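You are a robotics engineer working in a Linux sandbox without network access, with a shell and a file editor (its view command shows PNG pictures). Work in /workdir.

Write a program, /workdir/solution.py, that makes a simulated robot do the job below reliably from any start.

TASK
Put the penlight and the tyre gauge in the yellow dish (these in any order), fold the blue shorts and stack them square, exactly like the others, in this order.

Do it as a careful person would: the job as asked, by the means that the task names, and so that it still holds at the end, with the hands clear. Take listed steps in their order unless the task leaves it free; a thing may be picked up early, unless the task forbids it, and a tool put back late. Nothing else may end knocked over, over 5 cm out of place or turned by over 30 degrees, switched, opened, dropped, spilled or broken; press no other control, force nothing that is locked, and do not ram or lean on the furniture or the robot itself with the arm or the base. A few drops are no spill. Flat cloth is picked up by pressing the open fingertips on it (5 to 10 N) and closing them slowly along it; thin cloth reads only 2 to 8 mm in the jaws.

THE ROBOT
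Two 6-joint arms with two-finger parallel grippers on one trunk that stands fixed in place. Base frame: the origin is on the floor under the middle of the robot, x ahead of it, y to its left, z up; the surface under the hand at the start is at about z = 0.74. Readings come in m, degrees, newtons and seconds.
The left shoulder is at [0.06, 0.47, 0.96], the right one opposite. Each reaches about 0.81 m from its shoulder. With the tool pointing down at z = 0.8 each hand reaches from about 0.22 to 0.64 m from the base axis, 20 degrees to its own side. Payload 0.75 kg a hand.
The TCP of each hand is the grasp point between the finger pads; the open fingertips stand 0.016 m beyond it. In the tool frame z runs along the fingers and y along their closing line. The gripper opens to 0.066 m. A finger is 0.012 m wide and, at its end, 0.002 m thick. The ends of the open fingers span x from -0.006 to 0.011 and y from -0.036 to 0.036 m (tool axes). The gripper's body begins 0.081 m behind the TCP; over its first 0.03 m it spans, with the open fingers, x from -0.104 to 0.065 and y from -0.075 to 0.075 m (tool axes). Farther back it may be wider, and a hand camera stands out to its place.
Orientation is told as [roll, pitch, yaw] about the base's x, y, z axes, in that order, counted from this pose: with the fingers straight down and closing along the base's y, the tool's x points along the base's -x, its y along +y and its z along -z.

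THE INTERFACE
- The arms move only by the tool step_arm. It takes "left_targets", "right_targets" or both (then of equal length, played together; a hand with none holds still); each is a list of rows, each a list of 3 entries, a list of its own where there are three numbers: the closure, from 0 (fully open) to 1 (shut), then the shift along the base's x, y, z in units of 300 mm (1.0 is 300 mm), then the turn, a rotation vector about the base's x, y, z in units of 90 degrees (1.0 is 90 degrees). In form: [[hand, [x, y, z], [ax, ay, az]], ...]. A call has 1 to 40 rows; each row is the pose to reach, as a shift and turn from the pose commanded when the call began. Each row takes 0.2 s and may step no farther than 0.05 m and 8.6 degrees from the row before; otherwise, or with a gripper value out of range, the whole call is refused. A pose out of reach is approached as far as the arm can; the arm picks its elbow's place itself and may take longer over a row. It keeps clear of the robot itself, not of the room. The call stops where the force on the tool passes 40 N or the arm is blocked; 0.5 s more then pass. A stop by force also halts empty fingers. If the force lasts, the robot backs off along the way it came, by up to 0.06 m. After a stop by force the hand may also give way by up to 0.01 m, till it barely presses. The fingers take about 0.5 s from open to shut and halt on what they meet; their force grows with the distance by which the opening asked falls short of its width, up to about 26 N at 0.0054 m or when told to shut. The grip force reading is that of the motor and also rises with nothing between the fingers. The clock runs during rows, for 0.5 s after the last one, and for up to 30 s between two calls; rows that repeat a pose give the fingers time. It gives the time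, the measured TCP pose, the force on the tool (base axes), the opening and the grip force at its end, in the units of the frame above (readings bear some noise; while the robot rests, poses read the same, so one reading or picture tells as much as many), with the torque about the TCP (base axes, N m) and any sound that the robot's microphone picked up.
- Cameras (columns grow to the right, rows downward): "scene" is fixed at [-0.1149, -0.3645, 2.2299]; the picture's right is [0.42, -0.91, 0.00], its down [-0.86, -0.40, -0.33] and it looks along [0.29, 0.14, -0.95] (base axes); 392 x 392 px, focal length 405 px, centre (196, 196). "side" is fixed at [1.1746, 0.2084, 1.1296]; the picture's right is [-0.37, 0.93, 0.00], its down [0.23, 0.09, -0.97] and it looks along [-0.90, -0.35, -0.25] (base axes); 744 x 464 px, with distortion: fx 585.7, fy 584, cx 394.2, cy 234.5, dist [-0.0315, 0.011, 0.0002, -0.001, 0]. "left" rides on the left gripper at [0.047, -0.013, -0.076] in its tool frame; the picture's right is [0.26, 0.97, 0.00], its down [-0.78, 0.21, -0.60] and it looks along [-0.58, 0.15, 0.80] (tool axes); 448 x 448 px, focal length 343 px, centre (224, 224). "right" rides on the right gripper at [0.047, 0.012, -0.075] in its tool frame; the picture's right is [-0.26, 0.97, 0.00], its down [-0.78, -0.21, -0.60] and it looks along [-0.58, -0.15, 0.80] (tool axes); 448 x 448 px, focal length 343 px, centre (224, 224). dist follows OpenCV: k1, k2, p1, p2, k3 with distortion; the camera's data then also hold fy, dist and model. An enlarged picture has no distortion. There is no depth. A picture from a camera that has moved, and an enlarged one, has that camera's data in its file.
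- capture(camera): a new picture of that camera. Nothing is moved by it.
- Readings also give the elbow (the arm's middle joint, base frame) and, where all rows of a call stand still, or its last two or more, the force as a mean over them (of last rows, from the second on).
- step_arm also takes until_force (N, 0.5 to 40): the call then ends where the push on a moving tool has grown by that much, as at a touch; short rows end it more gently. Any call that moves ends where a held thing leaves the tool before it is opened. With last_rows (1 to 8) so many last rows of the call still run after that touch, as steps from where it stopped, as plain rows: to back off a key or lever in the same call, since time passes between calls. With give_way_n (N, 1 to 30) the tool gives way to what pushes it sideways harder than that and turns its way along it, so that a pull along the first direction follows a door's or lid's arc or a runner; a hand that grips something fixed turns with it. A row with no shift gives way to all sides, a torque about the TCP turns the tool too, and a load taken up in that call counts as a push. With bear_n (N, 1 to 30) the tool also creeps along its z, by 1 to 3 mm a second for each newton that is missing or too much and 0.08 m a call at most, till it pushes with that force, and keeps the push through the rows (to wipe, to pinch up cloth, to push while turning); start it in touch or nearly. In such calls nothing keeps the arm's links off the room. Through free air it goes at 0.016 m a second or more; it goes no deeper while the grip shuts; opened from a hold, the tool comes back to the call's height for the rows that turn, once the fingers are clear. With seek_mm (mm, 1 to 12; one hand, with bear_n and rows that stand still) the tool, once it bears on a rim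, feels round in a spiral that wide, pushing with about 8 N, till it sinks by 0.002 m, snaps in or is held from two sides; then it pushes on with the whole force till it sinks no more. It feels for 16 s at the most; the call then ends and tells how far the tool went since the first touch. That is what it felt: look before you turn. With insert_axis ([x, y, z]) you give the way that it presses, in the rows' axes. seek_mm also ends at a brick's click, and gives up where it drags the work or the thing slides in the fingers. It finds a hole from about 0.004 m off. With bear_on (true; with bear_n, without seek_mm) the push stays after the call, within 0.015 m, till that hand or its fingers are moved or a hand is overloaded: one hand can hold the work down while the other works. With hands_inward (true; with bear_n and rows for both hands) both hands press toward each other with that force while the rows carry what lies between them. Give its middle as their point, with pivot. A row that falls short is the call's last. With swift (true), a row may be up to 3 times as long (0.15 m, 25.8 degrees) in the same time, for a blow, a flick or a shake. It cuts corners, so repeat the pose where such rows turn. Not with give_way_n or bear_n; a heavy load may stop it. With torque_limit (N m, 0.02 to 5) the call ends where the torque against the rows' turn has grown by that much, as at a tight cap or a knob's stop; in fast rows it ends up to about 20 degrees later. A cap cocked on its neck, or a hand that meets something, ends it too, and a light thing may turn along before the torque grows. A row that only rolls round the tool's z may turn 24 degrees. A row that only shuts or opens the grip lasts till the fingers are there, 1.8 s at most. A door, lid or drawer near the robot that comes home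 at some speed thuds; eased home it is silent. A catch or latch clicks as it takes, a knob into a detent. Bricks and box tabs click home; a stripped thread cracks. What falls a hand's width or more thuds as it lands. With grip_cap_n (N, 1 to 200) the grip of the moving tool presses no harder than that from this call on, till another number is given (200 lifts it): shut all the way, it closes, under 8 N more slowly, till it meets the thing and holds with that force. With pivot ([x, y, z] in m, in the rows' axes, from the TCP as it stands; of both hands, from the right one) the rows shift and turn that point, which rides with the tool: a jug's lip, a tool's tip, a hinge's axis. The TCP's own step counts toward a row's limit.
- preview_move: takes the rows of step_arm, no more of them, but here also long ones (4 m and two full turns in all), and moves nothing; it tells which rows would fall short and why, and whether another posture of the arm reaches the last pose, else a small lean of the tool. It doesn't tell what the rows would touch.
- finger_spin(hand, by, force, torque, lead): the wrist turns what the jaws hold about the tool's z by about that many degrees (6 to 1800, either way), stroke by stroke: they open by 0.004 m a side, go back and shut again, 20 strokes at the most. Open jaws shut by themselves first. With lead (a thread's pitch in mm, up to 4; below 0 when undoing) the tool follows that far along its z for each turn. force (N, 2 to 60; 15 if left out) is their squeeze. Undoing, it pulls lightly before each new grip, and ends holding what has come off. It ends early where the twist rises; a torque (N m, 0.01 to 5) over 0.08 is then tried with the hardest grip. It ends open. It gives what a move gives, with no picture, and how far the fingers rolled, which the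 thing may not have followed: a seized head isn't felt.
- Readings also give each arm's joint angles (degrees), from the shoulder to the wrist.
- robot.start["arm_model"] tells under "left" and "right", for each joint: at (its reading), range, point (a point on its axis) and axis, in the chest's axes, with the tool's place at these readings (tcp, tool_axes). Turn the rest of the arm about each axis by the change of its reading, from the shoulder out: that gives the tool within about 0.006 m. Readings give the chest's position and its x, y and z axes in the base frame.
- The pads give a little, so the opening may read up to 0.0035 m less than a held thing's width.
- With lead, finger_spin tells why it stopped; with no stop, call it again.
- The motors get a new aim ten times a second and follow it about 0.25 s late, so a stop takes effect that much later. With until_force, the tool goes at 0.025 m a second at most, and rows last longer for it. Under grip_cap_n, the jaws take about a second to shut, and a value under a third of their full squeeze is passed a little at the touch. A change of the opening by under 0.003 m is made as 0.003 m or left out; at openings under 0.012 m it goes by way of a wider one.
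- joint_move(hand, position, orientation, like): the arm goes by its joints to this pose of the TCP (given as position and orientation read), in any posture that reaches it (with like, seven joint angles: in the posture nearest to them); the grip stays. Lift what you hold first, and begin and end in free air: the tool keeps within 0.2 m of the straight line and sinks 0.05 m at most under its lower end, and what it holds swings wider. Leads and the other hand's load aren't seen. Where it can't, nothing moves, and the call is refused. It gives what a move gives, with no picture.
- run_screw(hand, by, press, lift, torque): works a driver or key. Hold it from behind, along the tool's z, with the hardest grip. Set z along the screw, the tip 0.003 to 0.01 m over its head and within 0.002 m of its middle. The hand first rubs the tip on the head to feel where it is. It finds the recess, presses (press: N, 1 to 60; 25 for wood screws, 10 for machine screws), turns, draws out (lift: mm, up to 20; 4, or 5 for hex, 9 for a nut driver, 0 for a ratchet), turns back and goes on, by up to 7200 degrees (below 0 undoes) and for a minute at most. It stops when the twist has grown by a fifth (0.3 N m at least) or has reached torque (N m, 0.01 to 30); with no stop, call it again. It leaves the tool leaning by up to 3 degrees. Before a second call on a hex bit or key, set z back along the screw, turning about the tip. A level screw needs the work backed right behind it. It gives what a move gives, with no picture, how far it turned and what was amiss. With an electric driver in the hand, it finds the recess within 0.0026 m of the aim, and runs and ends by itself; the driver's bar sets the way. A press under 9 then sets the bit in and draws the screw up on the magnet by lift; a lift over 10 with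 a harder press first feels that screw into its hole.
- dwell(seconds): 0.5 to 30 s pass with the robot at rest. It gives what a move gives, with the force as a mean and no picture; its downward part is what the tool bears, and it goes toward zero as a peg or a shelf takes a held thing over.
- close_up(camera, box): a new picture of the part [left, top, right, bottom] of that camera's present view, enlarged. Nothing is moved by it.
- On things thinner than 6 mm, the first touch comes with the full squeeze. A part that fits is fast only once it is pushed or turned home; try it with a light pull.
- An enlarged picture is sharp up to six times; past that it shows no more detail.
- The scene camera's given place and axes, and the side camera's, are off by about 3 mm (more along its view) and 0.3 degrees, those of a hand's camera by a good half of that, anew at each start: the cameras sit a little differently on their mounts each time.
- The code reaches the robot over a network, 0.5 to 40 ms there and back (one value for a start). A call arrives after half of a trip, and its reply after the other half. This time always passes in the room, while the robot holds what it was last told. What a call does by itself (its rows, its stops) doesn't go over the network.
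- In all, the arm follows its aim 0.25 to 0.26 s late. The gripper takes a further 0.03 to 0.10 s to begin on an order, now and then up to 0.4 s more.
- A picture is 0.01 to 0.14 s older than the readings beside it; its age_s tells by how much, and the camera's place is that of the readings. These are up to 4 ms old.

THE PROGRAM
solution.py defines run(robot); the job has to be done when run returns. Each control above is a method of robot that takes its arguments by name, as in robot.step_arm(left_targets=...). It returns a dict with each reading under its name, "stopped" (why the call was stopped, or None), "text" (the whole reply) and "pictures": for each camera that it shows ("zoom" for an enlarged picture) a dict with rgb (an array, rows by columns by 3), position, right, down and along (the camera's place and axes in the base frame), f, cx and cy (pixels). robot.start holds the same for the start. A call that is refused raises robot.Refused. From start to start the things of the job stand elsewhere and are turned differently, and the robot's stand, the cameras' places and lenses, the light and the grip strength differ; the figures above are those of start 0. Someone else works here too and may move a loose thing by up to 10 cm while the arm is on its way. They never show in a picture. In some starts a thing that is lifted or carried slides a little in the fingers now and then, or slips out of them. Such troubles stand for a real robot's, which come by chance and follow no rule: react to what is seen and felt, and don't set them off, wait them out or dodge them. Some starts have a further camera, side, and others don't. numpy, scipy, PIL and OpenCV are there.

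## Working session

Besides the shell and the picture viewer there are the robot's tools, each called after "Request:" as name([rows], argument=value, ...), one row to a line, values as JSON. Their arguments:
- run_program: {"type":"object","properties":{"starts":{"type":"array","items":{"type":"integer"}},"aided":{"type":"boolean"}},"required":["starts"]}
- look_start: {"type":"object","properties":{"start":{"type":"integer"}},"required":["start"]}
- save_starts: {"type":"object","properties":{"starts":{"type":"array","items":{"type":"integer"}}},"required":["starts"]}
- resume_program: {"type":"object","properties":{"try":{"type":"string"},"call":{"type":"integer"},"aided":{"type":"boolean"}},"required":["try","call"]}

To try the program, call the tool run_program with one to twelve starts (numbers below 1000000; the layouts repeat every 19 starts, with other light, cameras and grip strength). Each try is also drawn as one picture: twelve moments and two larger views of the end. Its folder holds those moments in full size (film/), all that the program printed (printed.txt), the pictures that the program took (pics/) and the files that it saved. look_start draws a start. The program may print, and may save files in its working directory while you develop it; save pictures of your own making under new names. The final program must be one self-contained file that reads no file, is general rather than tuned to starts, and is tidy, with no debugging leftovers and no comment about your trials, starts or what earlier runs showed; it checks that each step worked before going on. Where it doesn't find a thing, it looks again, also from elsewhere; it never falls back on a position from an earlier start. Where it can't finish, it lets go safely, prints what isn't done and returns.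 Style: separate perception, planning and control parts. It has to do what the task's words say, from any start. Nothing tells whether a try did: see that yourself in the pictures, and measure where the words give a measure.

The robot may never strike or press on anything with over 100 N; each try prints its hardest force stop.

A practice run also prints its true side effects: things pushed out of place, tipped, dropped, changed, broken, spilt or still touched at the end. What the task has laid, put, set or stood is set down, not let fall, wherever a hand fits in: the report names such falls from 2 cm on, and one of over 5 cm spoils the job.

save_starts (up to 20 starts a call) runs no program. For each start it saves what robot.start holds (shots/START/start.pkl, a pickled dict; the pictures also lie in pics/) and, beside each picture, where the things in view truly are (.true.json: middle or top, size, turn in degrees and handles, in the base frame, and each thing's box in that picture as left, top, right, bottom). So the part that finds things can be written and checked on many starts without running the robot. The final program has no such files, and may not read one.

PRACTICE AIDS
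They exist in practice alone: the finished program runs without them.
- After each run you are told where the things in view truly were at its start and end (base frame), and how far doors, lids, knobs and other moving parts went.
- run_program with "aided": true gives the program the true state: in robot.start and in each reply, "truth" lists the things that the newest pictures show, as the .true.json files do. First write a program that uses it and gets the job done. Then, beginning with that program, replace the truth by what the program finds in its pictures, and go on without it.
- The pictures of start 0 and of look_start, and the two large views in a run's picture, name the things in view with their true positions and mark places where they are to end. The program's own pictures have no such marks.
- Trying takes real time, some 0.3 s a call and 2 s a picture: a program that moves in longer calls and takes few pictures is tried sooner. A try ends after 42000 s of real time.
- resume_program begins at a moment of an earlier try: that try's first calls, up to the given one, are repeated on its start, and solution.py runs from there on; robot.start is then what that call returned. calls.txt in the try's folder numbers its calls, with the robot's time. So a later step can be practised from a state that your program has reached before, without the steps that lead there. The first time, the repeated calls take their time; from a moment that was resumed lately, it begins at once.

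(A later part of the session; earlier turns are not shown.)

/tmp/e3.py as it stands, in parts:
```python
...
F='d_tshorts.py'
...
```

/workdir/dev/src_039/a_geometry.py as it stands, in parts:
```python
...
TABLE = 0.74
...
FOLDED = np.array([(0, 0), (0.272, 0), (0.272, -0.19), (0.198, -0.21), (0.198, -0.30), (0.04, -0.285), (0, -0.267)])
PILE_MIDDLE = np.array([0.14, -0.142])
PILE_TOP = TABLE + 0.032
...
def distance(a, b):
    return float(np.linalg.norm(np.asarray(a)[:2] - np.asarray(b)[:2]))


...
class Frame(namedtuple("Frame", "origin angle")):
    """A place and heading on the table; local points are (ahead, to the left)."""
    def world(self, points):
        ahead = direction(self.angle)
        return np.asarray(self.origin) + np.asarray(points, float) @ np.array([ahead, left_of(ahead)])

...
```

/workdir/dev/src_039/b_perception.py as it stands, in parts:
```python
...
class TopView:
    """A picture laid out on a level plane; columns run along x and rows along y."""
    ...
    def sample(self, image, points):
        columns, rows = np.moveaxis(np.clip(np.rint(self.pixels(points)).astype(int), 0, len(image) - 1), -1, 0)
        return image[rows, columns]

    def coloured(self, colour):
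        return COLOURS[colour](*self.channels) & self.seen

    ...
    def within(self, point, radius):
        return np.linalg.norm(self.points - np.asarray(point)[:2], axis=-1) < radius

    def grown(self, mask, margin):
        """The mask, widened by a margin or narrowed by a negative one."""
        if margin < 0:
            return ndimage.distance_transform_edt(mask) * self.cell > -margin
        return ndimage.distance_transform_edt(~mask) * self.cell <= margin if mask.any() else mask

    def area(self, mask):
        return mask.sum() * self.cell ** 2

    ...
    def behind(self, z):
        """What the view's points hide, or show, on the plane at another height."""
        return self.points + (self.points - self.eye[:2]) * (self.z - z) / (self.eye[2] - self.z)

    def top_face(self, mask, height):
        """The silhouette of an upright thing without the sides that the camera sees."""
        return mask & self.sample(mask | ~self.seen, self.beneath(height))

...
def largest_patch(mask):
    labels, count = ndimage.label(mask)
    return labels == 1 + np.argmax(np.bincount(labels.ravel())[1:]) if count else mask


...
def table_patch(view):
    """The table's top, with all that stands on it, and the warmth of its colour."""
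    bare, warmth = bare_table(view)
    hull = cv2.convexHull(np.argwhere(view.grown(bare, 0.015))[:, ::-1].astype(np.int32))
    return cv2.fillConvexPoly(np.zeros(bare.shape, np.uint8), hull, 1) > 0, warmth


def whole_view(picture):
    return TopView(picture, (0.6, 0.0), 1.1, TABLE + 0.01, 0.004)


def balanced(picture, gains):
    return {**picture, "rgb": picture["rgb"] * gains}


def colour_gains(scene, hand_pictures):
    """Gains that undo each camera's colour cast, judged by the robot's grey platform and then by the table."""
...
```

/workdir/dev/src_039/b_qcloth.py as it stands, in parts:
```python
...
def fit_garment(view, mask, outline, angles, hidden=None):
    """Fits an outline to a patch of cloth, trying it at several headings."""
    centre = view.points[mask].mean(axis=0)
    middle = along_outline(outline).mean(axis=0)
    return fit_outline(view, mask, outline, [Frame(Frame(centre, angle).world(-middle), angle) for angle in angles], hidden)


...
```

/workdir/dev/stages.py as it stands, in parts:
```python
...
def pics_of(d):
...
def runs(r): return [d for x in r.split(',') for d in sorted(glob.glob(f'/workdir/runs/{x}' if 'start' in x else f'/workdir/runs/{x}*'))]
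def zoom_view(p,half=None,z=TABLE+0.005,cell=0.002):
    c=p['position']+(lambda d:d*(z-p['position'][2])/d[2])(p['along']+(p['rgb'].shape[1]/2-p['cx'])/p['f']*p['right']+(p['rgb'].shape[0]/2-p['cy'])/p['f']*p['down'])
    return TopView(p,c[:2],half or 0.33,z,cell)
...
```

View /workdir/view/a.png

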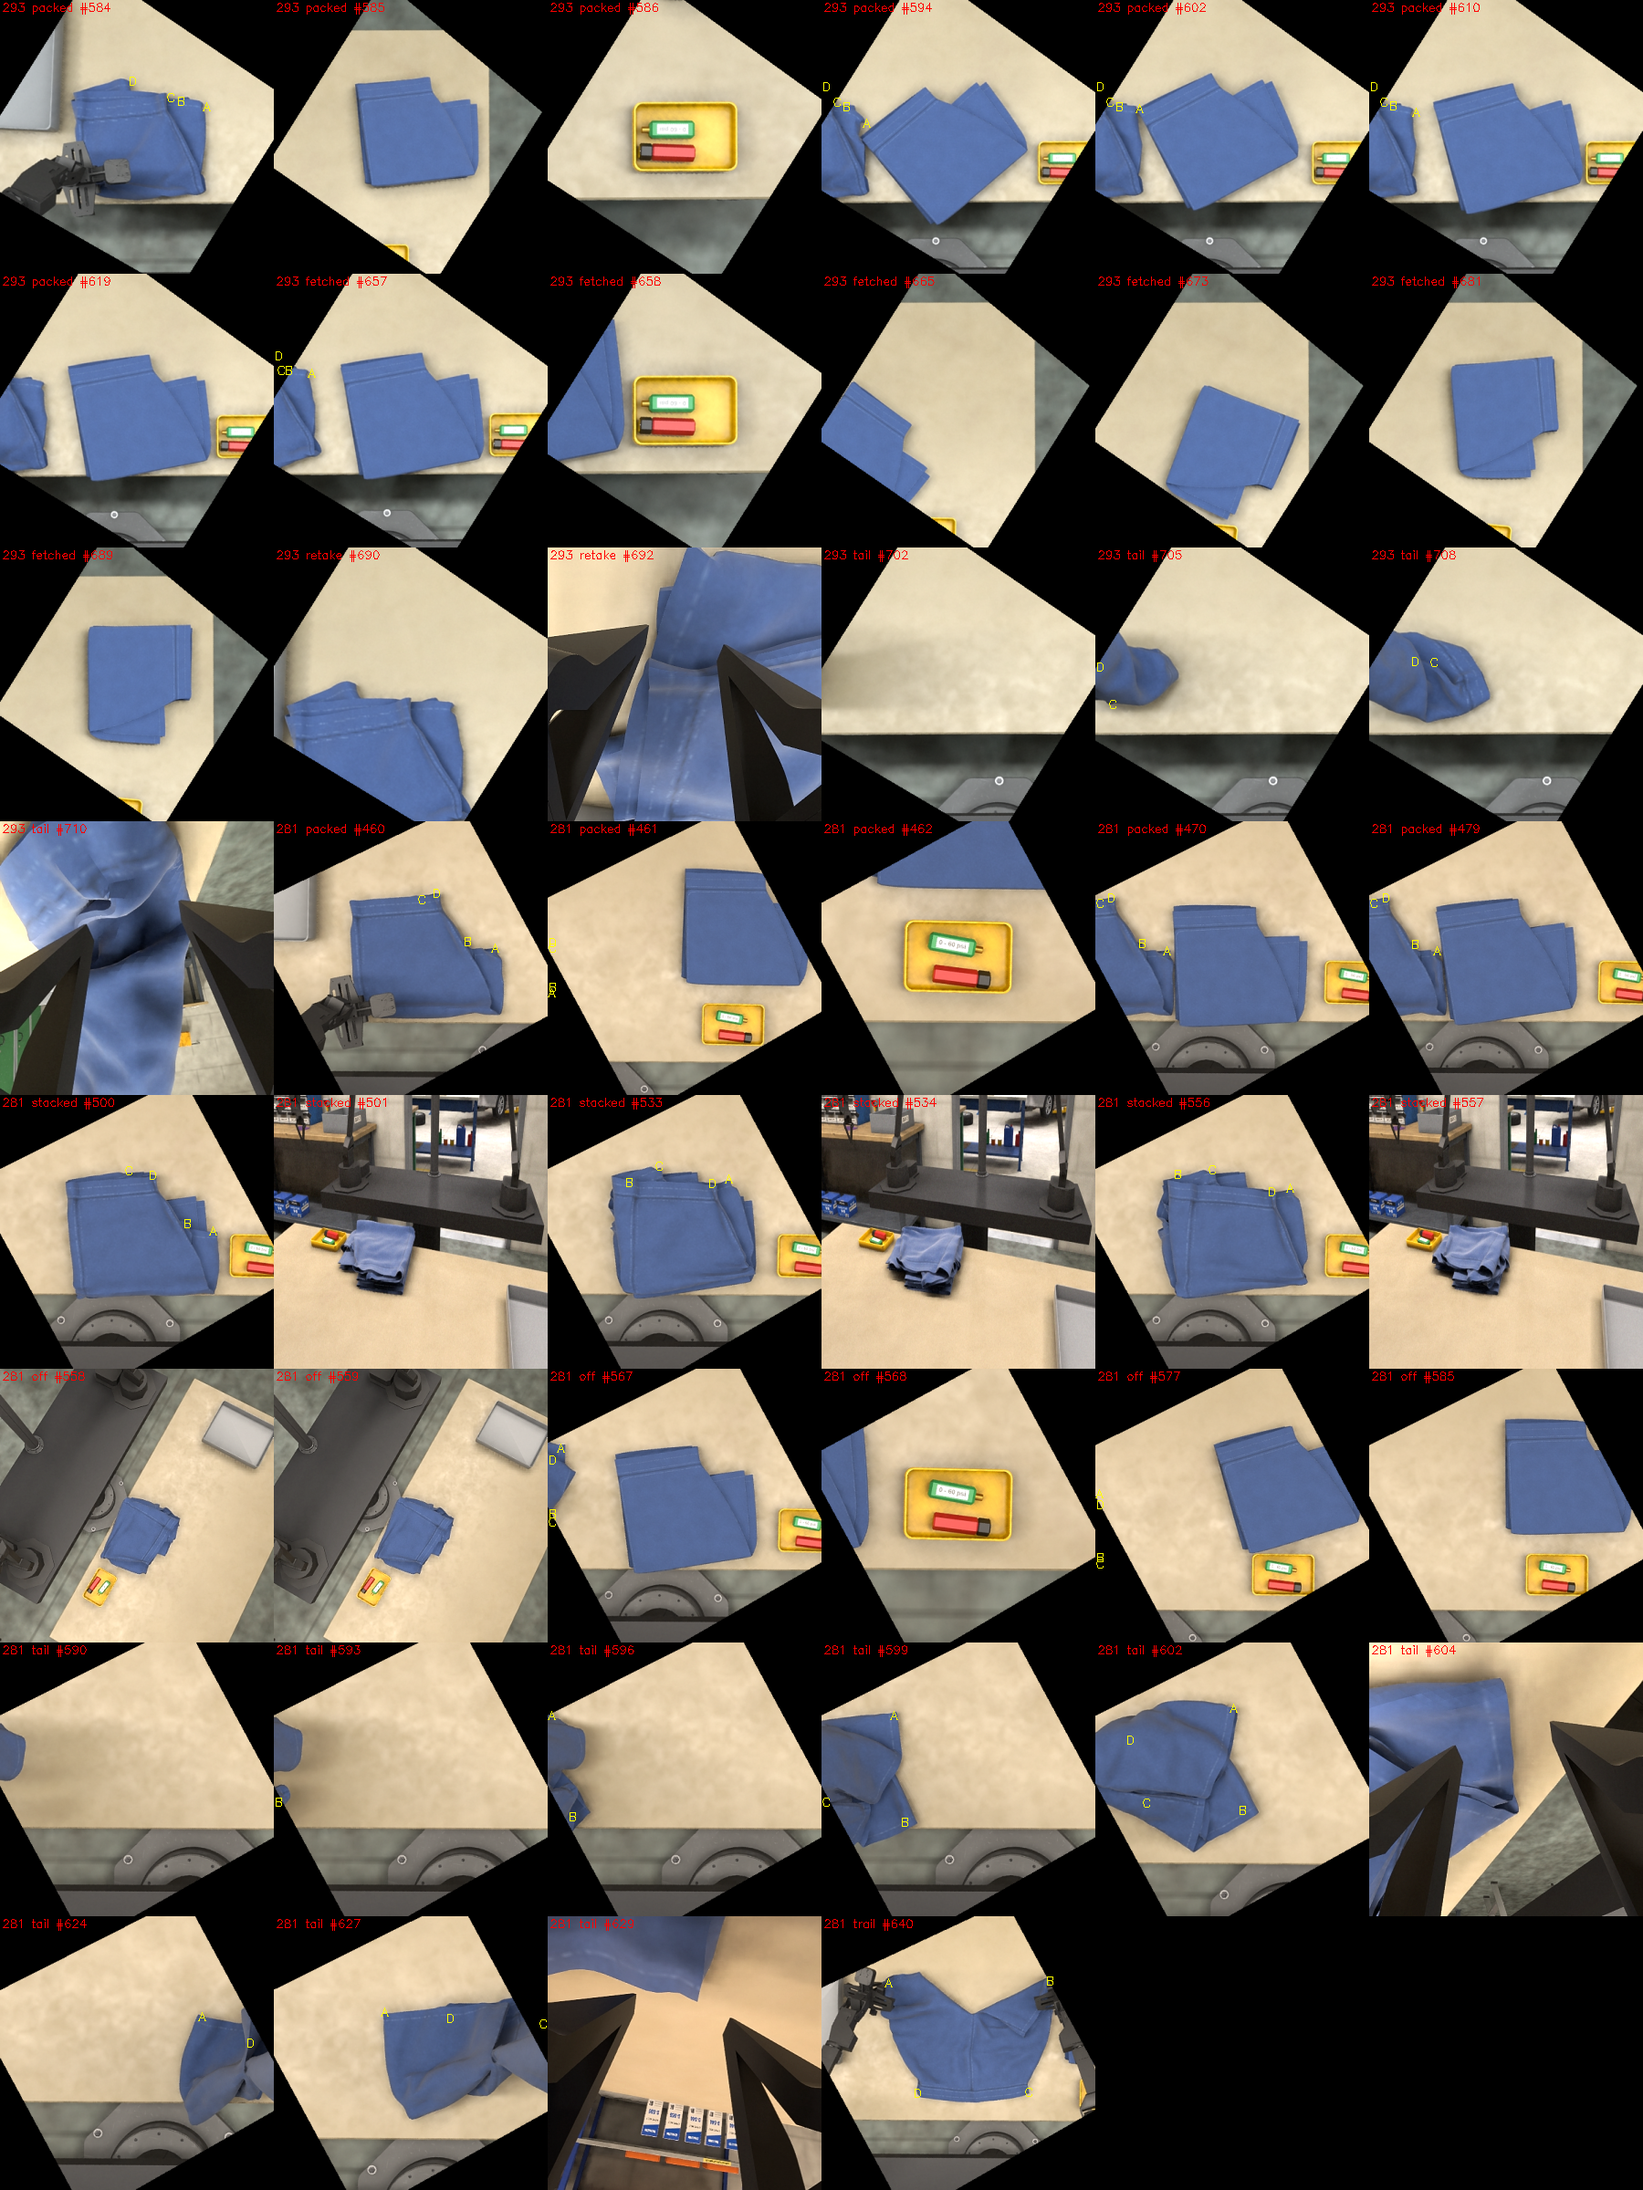

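```bash
cd /workdir; cat runs/039_start293/printed.txt | tail -20; grep -h "pinch<lay_on_pile\|pinch<lay_again" runs/03[6-9]*/log.txt | grep -o " o0[.0-9]* g[0-9]*" | tr -d '\n'; echo; grep "overhang\|= corr" runs/03[7-9]*/log.txt | cut -c1-150
```

```text
ERR KeyError('dev cap')
 o0.0065 g28 o0.0075 g25 o0.0068 g26 o0.0069 g26 o0.0072 g19 o0.0074 g18 o0.0076 g27 o0.0069 g19 o0.0084 g25 o0.007 g10 o0.007 g18 o0.0057 g25 o0.0055 g27 o0.0062 g30 o0.0072 g27 o0.0073 g18 o0.0068 g26 o0.0072 g27 o0.0087 g26 o0.0074 g21 o0.0066 g29 o0.0074 g27 o0.0077 g21 o0.0077 g22 o0.0123 g20 o0.0074 g26 o0.0078 g26 o0.01 g26 o0.0081 g27 o0.0107 g28 o0.0064 g21 o0.007 g27 o0.0059 g28 o0.0033 g32 o0.0056 g31 o0.0074 g26 o0.0059 g30 o0.0077 g21 o0.0042 g29 o0.004 g33 o0.004 g30 o0.0039 g33
runs/037_start228/log.txt:   = measure_overhang [[-0.001, 0.011], [-0.003, 0.005]]
runs/037_start228/log.txt:   = correction None
runs/037_start238/log.txt:   = measure_overhang [[0.005, 0.02], [0.002, 0.001]]
runs/037_start238/log.txt:   = correction [-0.0, 0.011]
runs/037_start242/log.txt:   = measure_overhang [[0.012, -0.001], [0.002, 0.004]]
runs/037_start242/log.txt:   = correction None
runs/037_start243/log.txt:   = measure_overhang [[0.001, -0.005], [-0.002, 0.002]]
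runs/037_start243/log.txt:   = correction None
runs/037_start245/log.txt:   = measure_overhang [[0.005, -0.009], [0.003, 0.01]]
runs/037_start245/log.txt:   = correction None
runs/037_start246/log.txt:   = measure_overhang [[0.002, 0.012], [-0.007, 0.003]]
runs/037_start246/log.txt:   = correction None
runs/038_start248/log.txt:   = measure_overhang [[-0.001, -0.005], [-0.004, 0.024]]
runs/038_start248/log.txt:   = correction [0.005, -0.013]
runs/038_start248/log.txt:   = measure_overhang [[0.006, 0.004], [-0.008, 0.015]]
runs/038_start248/log.txt:   = correction [0.006, -0.005]
runs/038_start254/log.txt:   = measure_overhang [[0.025, 0.005], [0.011, 0.0]]
runs/038_start254/log.txt:   = correction [0.007, 0.005]
runs/038_start256/log.txt:   = measure_overhang [[0.008, -0.01], [-0.008, 0.002]]
runs/038_start256/log.txt:   = correction None
runs/038_start259/log.txt:   = measure_overhang [[0.022, 0.003], [-0.001, 0.0]]
runs/038_start259/log.txt:   = correction [0.013, 0.004]
runs/038_start263/log.txt:   = measure_overhang [[0.008, 0.007], [-0.003, 0.0]]
runs/038_start263/log.txt:   = correction None
runs/038_start265/log.txt:   = measure_overhang [[-0.002, 0.004], [-0.005, 0.003]]
runs/038_start265/log.txt:   = correction None
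runs/039_start266/log.txt:   = measure_overhang [[0.003, -0.008], [0.002, -0.0]]
runs/039_start266/log.txt:   = correction None
runs/039_start268/log.txt:   = measure_overhang [[0.022, -0.001], [0.002, 0.002]]
runs/039_start268/log.txt:   = correction [0.012, 0.002]
runs/039_start268/log.txt:   = measure_overhang [[-0.001, 0.007], [0.005, 0.0]]
runs/039_start268/log.txt:   = correction None
runs/039_start273/log.txt:   = measure_overhang [[0.008, 0.012], [0.004, 0.003]]
runs/039_start273/log.txt:   = correction [0.001, 0.006]
runs/039_start273/log.txt:   = measure_overhang [[0.005, 0.014], [0.004, -0.003]]
runs/039_start273/log.txt:   = correction [-0.001, 0.008]
runs/039_start273/log.txt:   = measure_overhang [[0.001, 0.006], [0.004, -0.004]]
runs/039_start273/log.txt:   = correction None
runs/039_start280/log.txt:   = measure_overhang [[0.004, 0.011], [-0.0, 0.005]]
runs/039_start280/log.txt:   = correction None
runs/039_start281/log.txt:   = measure_overhang [[0.026, 0.011], [-0.0, 0.016]]
runs/039_start281/log.txt:   = correction [0.016, -0.001]
runs/039_start281/log.txt:   = measure_overhang [[0.001, -0.007], [0.016, 0.022]]
runs/039_start281/log.txt:   = correction [-0.007, -0.014]
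runs/039_start281/log.txt:   = measure_overhang [[0.006, -0.005], [0.007, 0.022]]
runs/039_start281/log.txt:   = correction [0.001, -0.013]
runs/039_start284/log.txt:   = measure_overhang [[0.003, 0.011], [-0.0, 0.002]]
runs/039_start284/log.txt:   = correction None
```

```bash
cd /workdir; cat dev/t_stk.py; python3 dev/t_stk.py 039_start266,039_start268,039_start273,039_start280,039_start284 330 5
```

```text
exec(open('/workdir/dev/stages.py').read().split("if __name__")[0])
import ast
ims=[]; S=int(sys.argv[2])
for d in runs(sys.argv[1]):
    P=pics_of(d); Z=[q for q in P if q['stage']=='stacked' and q['cam']=='zoom']
    if not Z: continue
    a=[q for q in P if q['cam']=='zoom' and q['n']<Z[0]['n'] and '= pile' in q['next']][-1]
    m=re.search(r'F\(\[(.*?)\] (\S+)\)',a['next']); F=Frame(np.array([float(x) for x in m[1].split()]),float(m[2])); c=F.world(PILE_MIDDLE)
    for q in ([Z[0],Z[-1]] if len(Z)>1 else Z):
        v=TopView(pic(q['file']),c,0.24,PILE_TOP+0.012,0.001); m=re.search(r'cloth (\[\[.*\]\]) neck (\[.*?\])',q['line'])
        ims.append(show(v,pts=[*np.array(ast.literal_eval(m[1])),np.array(ast.literal_eval(m[2]))] if m else (),lines=[F.world(FOLDED)],txt=f"{d.split('start')[1]} #{q['n']}",size=S))
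    if len(sys.argv)>4:
      for q in [q for q in P if q['stage']=='stacked' and q['cam']=='side'][:1]:
        p=pic(q['file']); u=project(p,at(c,PILE_TOP))[0].astype(int); x0=int(np.clip(u[0]-150,0,p['rgb'].shape[1]-300)); y0=int(np.clip(u[1]-150,0,p['rgb'].shape[0]-300)); ims.append(cv2.resize(p['rgb'][y0:y0+300,x0:x0+300],(S,S)))
save(grid(ims,int(sys.argv[3])),'a')
```

View /workdir/view/a.png

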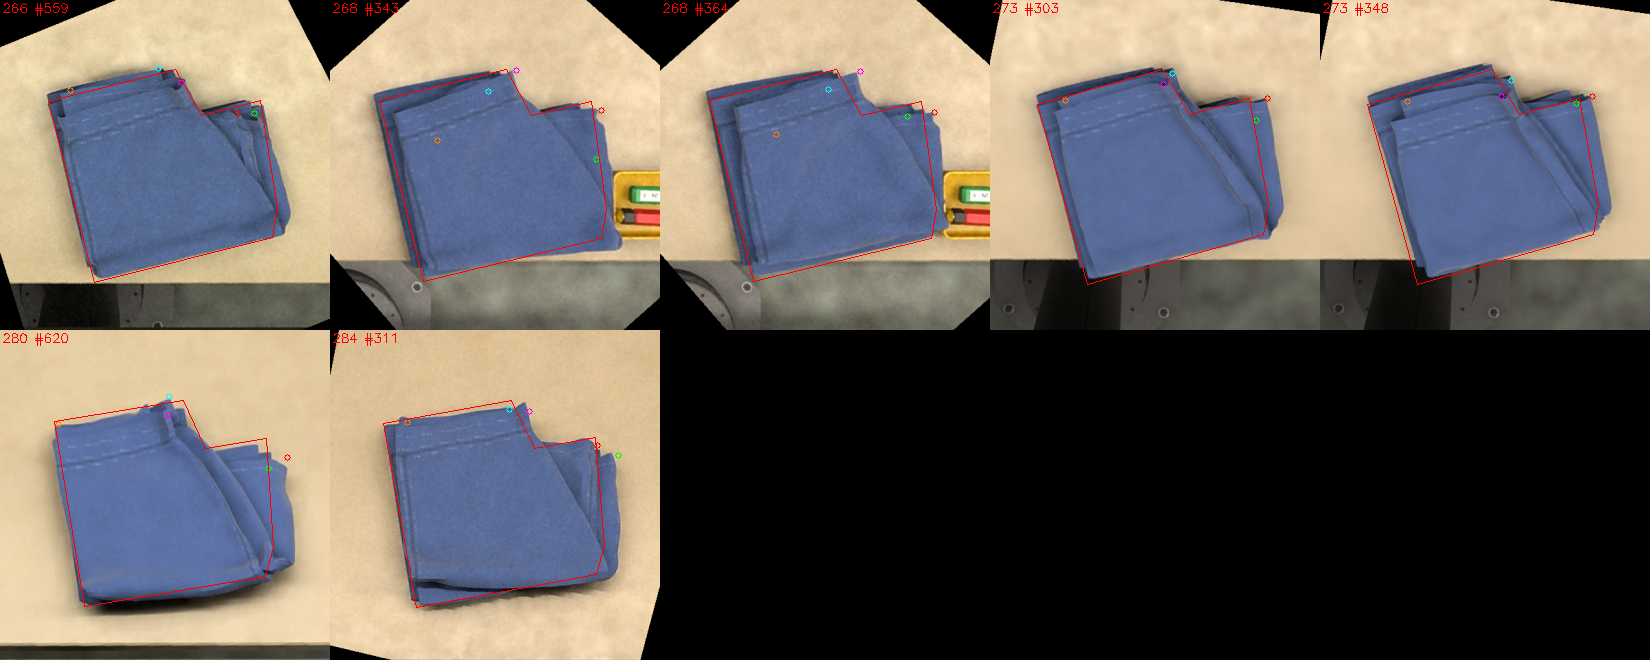

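```bash
cd /workdir; cat > dev/t_pl.py <<'E'
# pile fits all round
src=open('/workdir/dev/stages.py').read().split("if __name__")[0]; exec(src)
for d in runs(sys.argv[1]):
    P=pics_of(d); g=colour_gains(pic(P[0]['file']),{})['scene']; survey=whole_view(balanced(pic(P[1]['file']),g)); top,warm=table_patch(survey)
    on=lambda v:survey.sample(top,v.behind(survey.z)); out=[]
    for q in P:
        if '= pile F' not in q['next']: continue
        m=re.search(r'F\(\[(.*?)\] (\S+)\)',q['next']); F=Frame(np.array([float(x) for x in m[1].split()]),float(m[2]))
        p=balanced(pic(q['file']),g); c=zoom_view(p,z=PILE_TOP).centre
        v=TopView(p,F.world(PILE_MIDDLE),0.27,PILE_TOP); mask=largest_patch(v.coloured('blue')&v.grown(on(v),0.06)&v.within(v.centre,0.26)); face=v.top_face(mask,PILE_TOP-TABLE-0.01)
        f,mis=fit_garment(v,face,FOLDED,(F.angle,)); f2,mis2=fit_garment(v,face,FOLDED,F.angle+np.array([-90,90,180]))
        out.append(f"#{q['n']} {q['stage'][:4]} {mis*1000:.1f}/{mis2*1000:.1f} a{v.area(face):.3f} d{distance(c,v.points[mask].mean(0)):.2f}")
    print(d[-3:],' | '.join(out))
E
python3 dev/t_pl.py 039
```

```text
266 #7 star 2.2/9.5 a0.070 d0.13 | #129 room 2.2/9.5 a0.070 d0.13 | #516 pack 2.2/9.5 a0.070 d0.13 | #525 pack 2.4/10.6 a0.068 d0.15 | #532 pack 3.1/15.5 a0.074 d0.01 | #540 pack 3.1/15.5 a0.074 d0.02 | #561 push 4.2/15.7 a0.076 d0.01 | #574 push 4.7/15.8 a0.077 d0.02 | #584 push 5.2/15.7 a0.077 d0.02 | #595 push 6.0/15.2 a0.078 d0.07 | #607 push 6.3/12.6 a0.077 d0.13 | #617 push 9.3/12.5 a0.074 d0.15
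268 #7 star 2.2/12.9 a0.072 d0.06 | #135 room 2.4/12.7 a0.072 d0.07 | #144 room 1.9/9.3 a0.071 d0.12 | #287 pack 2.0/9.3 a0.071 d0.12 | #296 pack 3.6/15.7 a0.088 d0.05 | #305 pack 3.3/15.5 a0.074 d0.04 | #313 pack 3.0/15.6 a0.073 d0.02 | #321 pack 3.0/15.4 a0.074 d0.02 | #366 push 5.6/15.2 a0.078 d0.01 | #378 push 5.3/15.0 a0.077 d0.03 | #388 push 5.6/15.5 a0.077 d0.05 | #398 push 6.3/15.4 a0.078 d0.05 | #408 push 7.1/12.5 a0.079 d0.11 | #418 push 6.6/14.2 a0.078 d0.06 | #428 push 6.9/12.5 a0.079 d0.09
270 #7 star 1.8/6.5 a0.047 d0.19 | #119 room 1.7/7.0 a0.047 d0.19
273 #7 star 2.7/15.1 a0.073 d0.01 | #118 room 2.7/15.1 a0.073 d0.02 | #265 pack 2.7/15.1 a0.073 d0.02 | #274 pack 3.1/15.7 a0.074 d0.05 | #283 pack 3.2/15.9 a0.074 d0.01 | #350 push 4.7/16.0 a0.077 d0.01 | #361 push 5.1/16.0 a0.077 d0.02 | #373 push 5.8/16.1 a0.078 d0.08 | #384 push 5.8/15.8 a0.078 d0.04
274 #7 star 3.6/15.0 a0.072 d0.02 | #123 room 3.6/15.0 a0.072 d0.02 | #132 room 3.1/9.6 a0.072 d0.10
279 #7 star 3.1/15.2 a0.074 d0.00 | #120 room 3.1/15.1 a0.074 d0.01 | #129 room 2.9/10.4 a0.073 d0.11 | #137 room 3.0/10.8 a0.072 d0.11
280 #7 star 4.9/15.0 a0.070 d0.02 | #124 room 5.0/14.9 a0.070 d0.02 | #589 pack 5.0/14.8 a0.070 d0.02 | #599 pack 4.6/14.9 a0.071 d0.02 | #622 push 6.8/17.0 a0.077 d0.02 | #633 push 6.7/16.5 a0.076 d0.01 | #643 push 6.7/16.6 a0.076 d0.02 | #654 push 7.0/16.5 a0.075 d0.07
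281 #7 star 2.3/10.2 a0.069 d0.13 | #118 room 2.3/10.0 a0.069 d0.13 | #127 room 2.3/10.1 a0.068 d0.14 | #461 pack 2.2/9.9 a0.068 d0.14 | #470 pack 3.2/15.0 a0.089 d0.04 | #479 pack 3.3/16.3 a0.090 d0.05 | #567 off 3.1/15.4 a0.074 d0.01 | #577 off 1.9/10.6 a0.068 d0.13 | #585 off 2.2/9.7 a0.068 d0.14
284 #7 star 5.4/14.5 a0.069 d0.02 | #122 room 5.3/14.5 a0.069 d0.02 | #272 pack 5.3/14.5 a0.069 d0.02 | #281 pack 3.8/15.1 a0.072 d0.02 | #290 pack 3.8/14.8 a0.072 d0.02 | #313 push 6.3/15.2 a0.077 d0.02 | #324 push 6.6/15.1 a0.078 d0.03 | #334 push 6.1/14.7 a0.077 d0.08 | #344 push 6.8/12.5 a0.078 d0.04 | #355 push 6.8/14.2 a0.078 d0.08 | #366 push 7.3/12.7 a0.078 d0.02
287 #7 star 2.8/15.1 a0.073 d0.01 | #130 room 2.8/15.0 a0.073 d0.01 | #138 room 2.7/15.0 a0.073 d0.02
293 #7 star 4.6/14.9 a0.070 d0.01 | #124 room 4.6/14.9 a0.070 d0.01 | #133 room 4.1/14.8 a0.070 d0.01 | #585 pack 4.1/14.9 a0.070 d0.01 | #594 pack 3.3/15.3 a0.085 d0.07 | #602 pack 3.0/14.9 a0.072 d0.03 | #610 pack 3.1/15.2 a0.073 d0.03 | #619 pack 3.0/15.1 a0.073 d0.02 | #657 fetc 3.0/15.1 a0.073 d0.01 | #665 fetc 16.2/19.6 a0.044 d0.23 | #673 fetc 16.8/2.4 a0.071 d0.11 | #681 fetc 17.5/3.5 a0.069 d0.02 | #689 fetc 17.5/3.3 a0.070 d0.01
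298 #7 star 3.0/14.9 a0.074 d0.01 | #121 room 2.9/15.0 a0.074 d0.01 | #130 room 2.7/14.8 a0.073 d0.03
```

```bash
cd /workdir; for d in runs/03[89]*; do echo -n "${d##*start} L$(( ${d##*start} % 19 )): "; awk '/STAGE flat/{f=1} f==1&&/= inner_hem/{sub(/.*corners /,""); printf "%s", $0; f=2} f==2&&/= refind_hem/{sub(/.*corners /,""); printf "->%s   ", $0; f=0}' $d/log.txt | tr -d '[],'; echo; done; sed -n 110,323p src/a_geometry.py | grep -n "def path_options" -A22;  grep -n "def pinch_options" -A25 src/a_geometry.py; python3 dev/t_seq.py 280 6 039_start274:495:590 039_start279:458:560
```

```text
247 L0: 
248 L1: 0.29 0.061 0.294 0.115->0.28 0.067 0.276 0.122   
249 L2: 0.356 0.033 0.356 0.105->0.366 0.037 0.358 0.117   
251 L4: 0.308 0.043 0.312 0.117->0.306 0.022 0.315 0.094   0.312 0.053 0.304 0.127->0.309 0.032 0.313 0.104   
252 L5: 0.282 0.047 0.29 0.123->0.281 0.057 0.28 0.134   0.308 0.041 0.31 0.143->0.304 0.049 0.292 0.153   
254 L7: 0.314 0.063 0.316 0.119->0.313 0.073 0.313 0.132   
255 L8: 0.36 0.039 0.356 0.113->0.36 0.017 0.356 0.091   
256 L9: 0.29 0.051 0.29 0.117->0.285 0.05 0.292 0.118   
259 L12: 0.302 0.057 0.302 0.129->0.297 0.067 0.299 0.145   
260 L13: 0.36 0.069 0.366 0.121->0.354 0.055 0.359 0.104   0.386 0.029 0.364 0.133
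263 L16: 0.288 0.075 0.3 0.131->0.279 0.067 0.297 0.125   
265 L18: 0.284 0.047 0.286 0.125->0.274 0.047 0.29 0.129   
266 L0: 0.288 0.051 0.296 0.131->0.293 0.031 0.294 0.112   
268 L2: 0.368 0.069 0.362 0.097->0.371 0.064 0.366 0.094   
270 L4: 0.304 0.033 0.3 0.119->0.303 0.02 0.304 0.105   0.32 0.039 0.322 0.135->0.319 0.026 0.332 0.125   0.324 0.031 0.308 0.125->0.32 0.015 0.311 0.114   0.308 0.045 0.296 0.123->0.305 0.033 0.311 0.113   
273 L7: 0.308 0.079 0.318 0.121->0.319 0.077 0.315 0.119   
274 L8: 0.368 0.039 0.354 0.107->0.363 0.021 0.352 0.091   0.364 0.019 0.352 0.127->0.368 0.0 0.352 0.112   0.348 0.075 0.376 0.095->0.352 0.06 0.373 0.08   0.364 0.041 0.354 0.119->0.37 0.024 0.355 0.103   
279 L13: 0.362 0.041 0.38 0.131->0.352 0.032 0.373 0.121   0.362 0.023 0.362 0.097->0.348 0.015 0.354 0.089   0.386 0.035 0.374 0.101->0.375 0.025 0.366 0.093   0.366 0.035 0.358 0.109->0.361 0.032 0.372 0.101   
280 L14: 0.28 0.059 0.278 0.111->0.277 0.067 0.281 0.122   0.29 0.073 0.282 0.129->0.29 0.081 0.291 0.14   0.296 0.063 0.302 0.141->0.294 0.067 0.309 0.156   
281 L15: 0.3 0.067 0.302 0.125->0.308 0.088 0.299 0.15   0.326 0.037 0.32 0.119->0.338 0.05 0.318 0.141   0.306 0.035 0.308 0.119->0.315 0.052 0.318 0.121   0.32 0.039 0.314 0.109->0.327 0.053 0.317 0.113   
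284 L18: 0.294 0.059 0.294 0.131->0.275 0.056 0.286 0.129   
287 L2: 0.354 0.067 0.366 0.147->0.37 0.083 0.366 0.167   0.432 0.035 0.432 0.107->0.446 0.043 0.432 0.127   
293 L8: 0.358 0.043 0.364 0.121->0.37 0.019 0.371 0.098   0.364 0.025 0.364 0.107->0.375 -0.005 0.37 0.086   0.36 0.059 0.37 0.139->0.365 0.035 0.375 0.12   
298 L13: 0.356 0.031 0.352 0.115->0.351 0.019 0.344 0.103   0.368 0.053 0.38 0.147->0.366 0.045 0.373 0.132   0.39 0.045 0.394 0.139->0.385 0.035 0.401 0.13   
141:def path_options(hand, points, way=None):
142-    """Orientations in which the fingertips can follow a path, with their costs; to push, they point the way."""
143-    leans = LEANS[LEANS[:, 0] <= 55]
144-    axes = tool_axes(np.mean([bearing(hand, point) for point in points]), leans[:, 0], leans[:, 1])
145-    tools = [point - FINGERTIP * axes[..., 2] for point in points]
146-    slack = np.min([posture(hand, tool + rise * UP, axes).slack for tool in tools for rise in (-0.02, 0.06)], axis=0)
147-    room = np.min([body_corners(tool, axes)[..., 0].min(axis=-1) for tool in tools], axis=0) - PLATFORM_EDGE
148-    body = body_corners(tools[0], axes) - points[0]
149-    usable = (slack > 1) & (room > 0) & (body[..., 2].min(axis=-1) > 0.012)
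150-    cost = leans[:, 0]
151-    if way is not None:
152-        lead = np.degrees(np.arctan2(axes[:, :2, 2] @ way, -axes[:, 2, 2]))
153-        usable &= (lead > 12) & (body[..., 2].min(axis=-1) > 0.03) & ((body[..., :2] @ way < 0) | (body[..., 2] > 0.075)).all(axis=-1)
154-        cost = 0.2 * cost + np.clip(30 - lead, 0, None)
155-    return axes[usable], (cost + 3 * np.clip(8 - slack, 0, None))[usable]
156-
157-
158-def choose_orientations(positions, options, gap=0.02):
159-    """The cheapest orientation for each hand, such that the arms keep apart."""
160-    for hand, (axes, _) in options.items():
161-        if not len(axes):
162-            raise Setback(f"the {hand} hand does not reach {np.round(positions[hand], 2)}")
163-    for stride in (1, 4, 16):
232:def pinch_options(hand, point, line, freedom, later_turn=0.0, tilt=0.0, flips=(0.0, 180.0)):
233-    """Orientations with level fingertips on a point, closing within freedom of a line if they can, with their costs."""
234-    turns, flips, tilts = (grid.ravel() for grid in np.meshgrid(
235-        np.arange(-freedom - 20, freedom + 21, 5.0), flips, np.arange(-48, 49, 4.0)))
236-    yaws = line - 90 + turns + flips
237-    axes = tool_axes(yaws, tilts, yaws)
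238-    tcp = np.asarray(point) - FINGERTIP * axes[..., 2]
239-    slack = np.min([posture(hand, tcp + rise * UP, axes).slack for rise in (-0.035, 0.07)], axis=0)
240-    cost = np.abs(turns) + 0.5 * np.abs(tilts - tilt) + 0.05 * np.abs(wrapped(yaws - bearing(hand, point)))
241-    rolled = [posture(hand, *rolled_about_tips(tcp - 0.02 * UP, axes, angle)).slack for angle in (-6, 6)]
242-    cost += 1.5 * np.clip(8 - slack, 0, None) + np.clip(2 - np.min(rolled, axis=0), 0, None)
243-    room = body_corners(tcp, axes)[..., 0].min(axis=-1) - PLATFORM_EDGE
244-    cost += 600 * np.clip(0.008 - room, 0, None) + 100 * (room < 0) + 80 * (np.abs(turns) > freedom)
245-    usable = (slack > 1) & (lowest_body_height(tcp, axes) > point[2] + 0.012)
246-    usable &= np.abs(posture(hand, tcp, axes).roll - later_turn) < 165
247-    return axes[usable], cost[usable]
248-
249-
250-def path_options(hand, points, way=None):
251-    """Orientations in which the fingertips can follow a path, with their costs; to push, they point the way."""
252-    leans = LEANS[LEANS[:, 0] <= 55]
253-    axes = tool_axes(np.mean([bearing(hand, point) for point in points]), leans[:, 0], leans[:, 1])
254-    tools = [point - FINGERTIP * axes[..., 2] for point in points]
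255-    slack = np.min([posture(hand, tool + rise * UP, axes).slack for tool in tools for rise in (-0.02, 0.06)], axis=0)
256-    room = np.min([body_corners(tool, axes)[..., 0].min(axis=-1) for tool in tools], axis=0) - PLATFORM_EDGE
257-    body = body_corners(tools[0], axes) - points[0]
```

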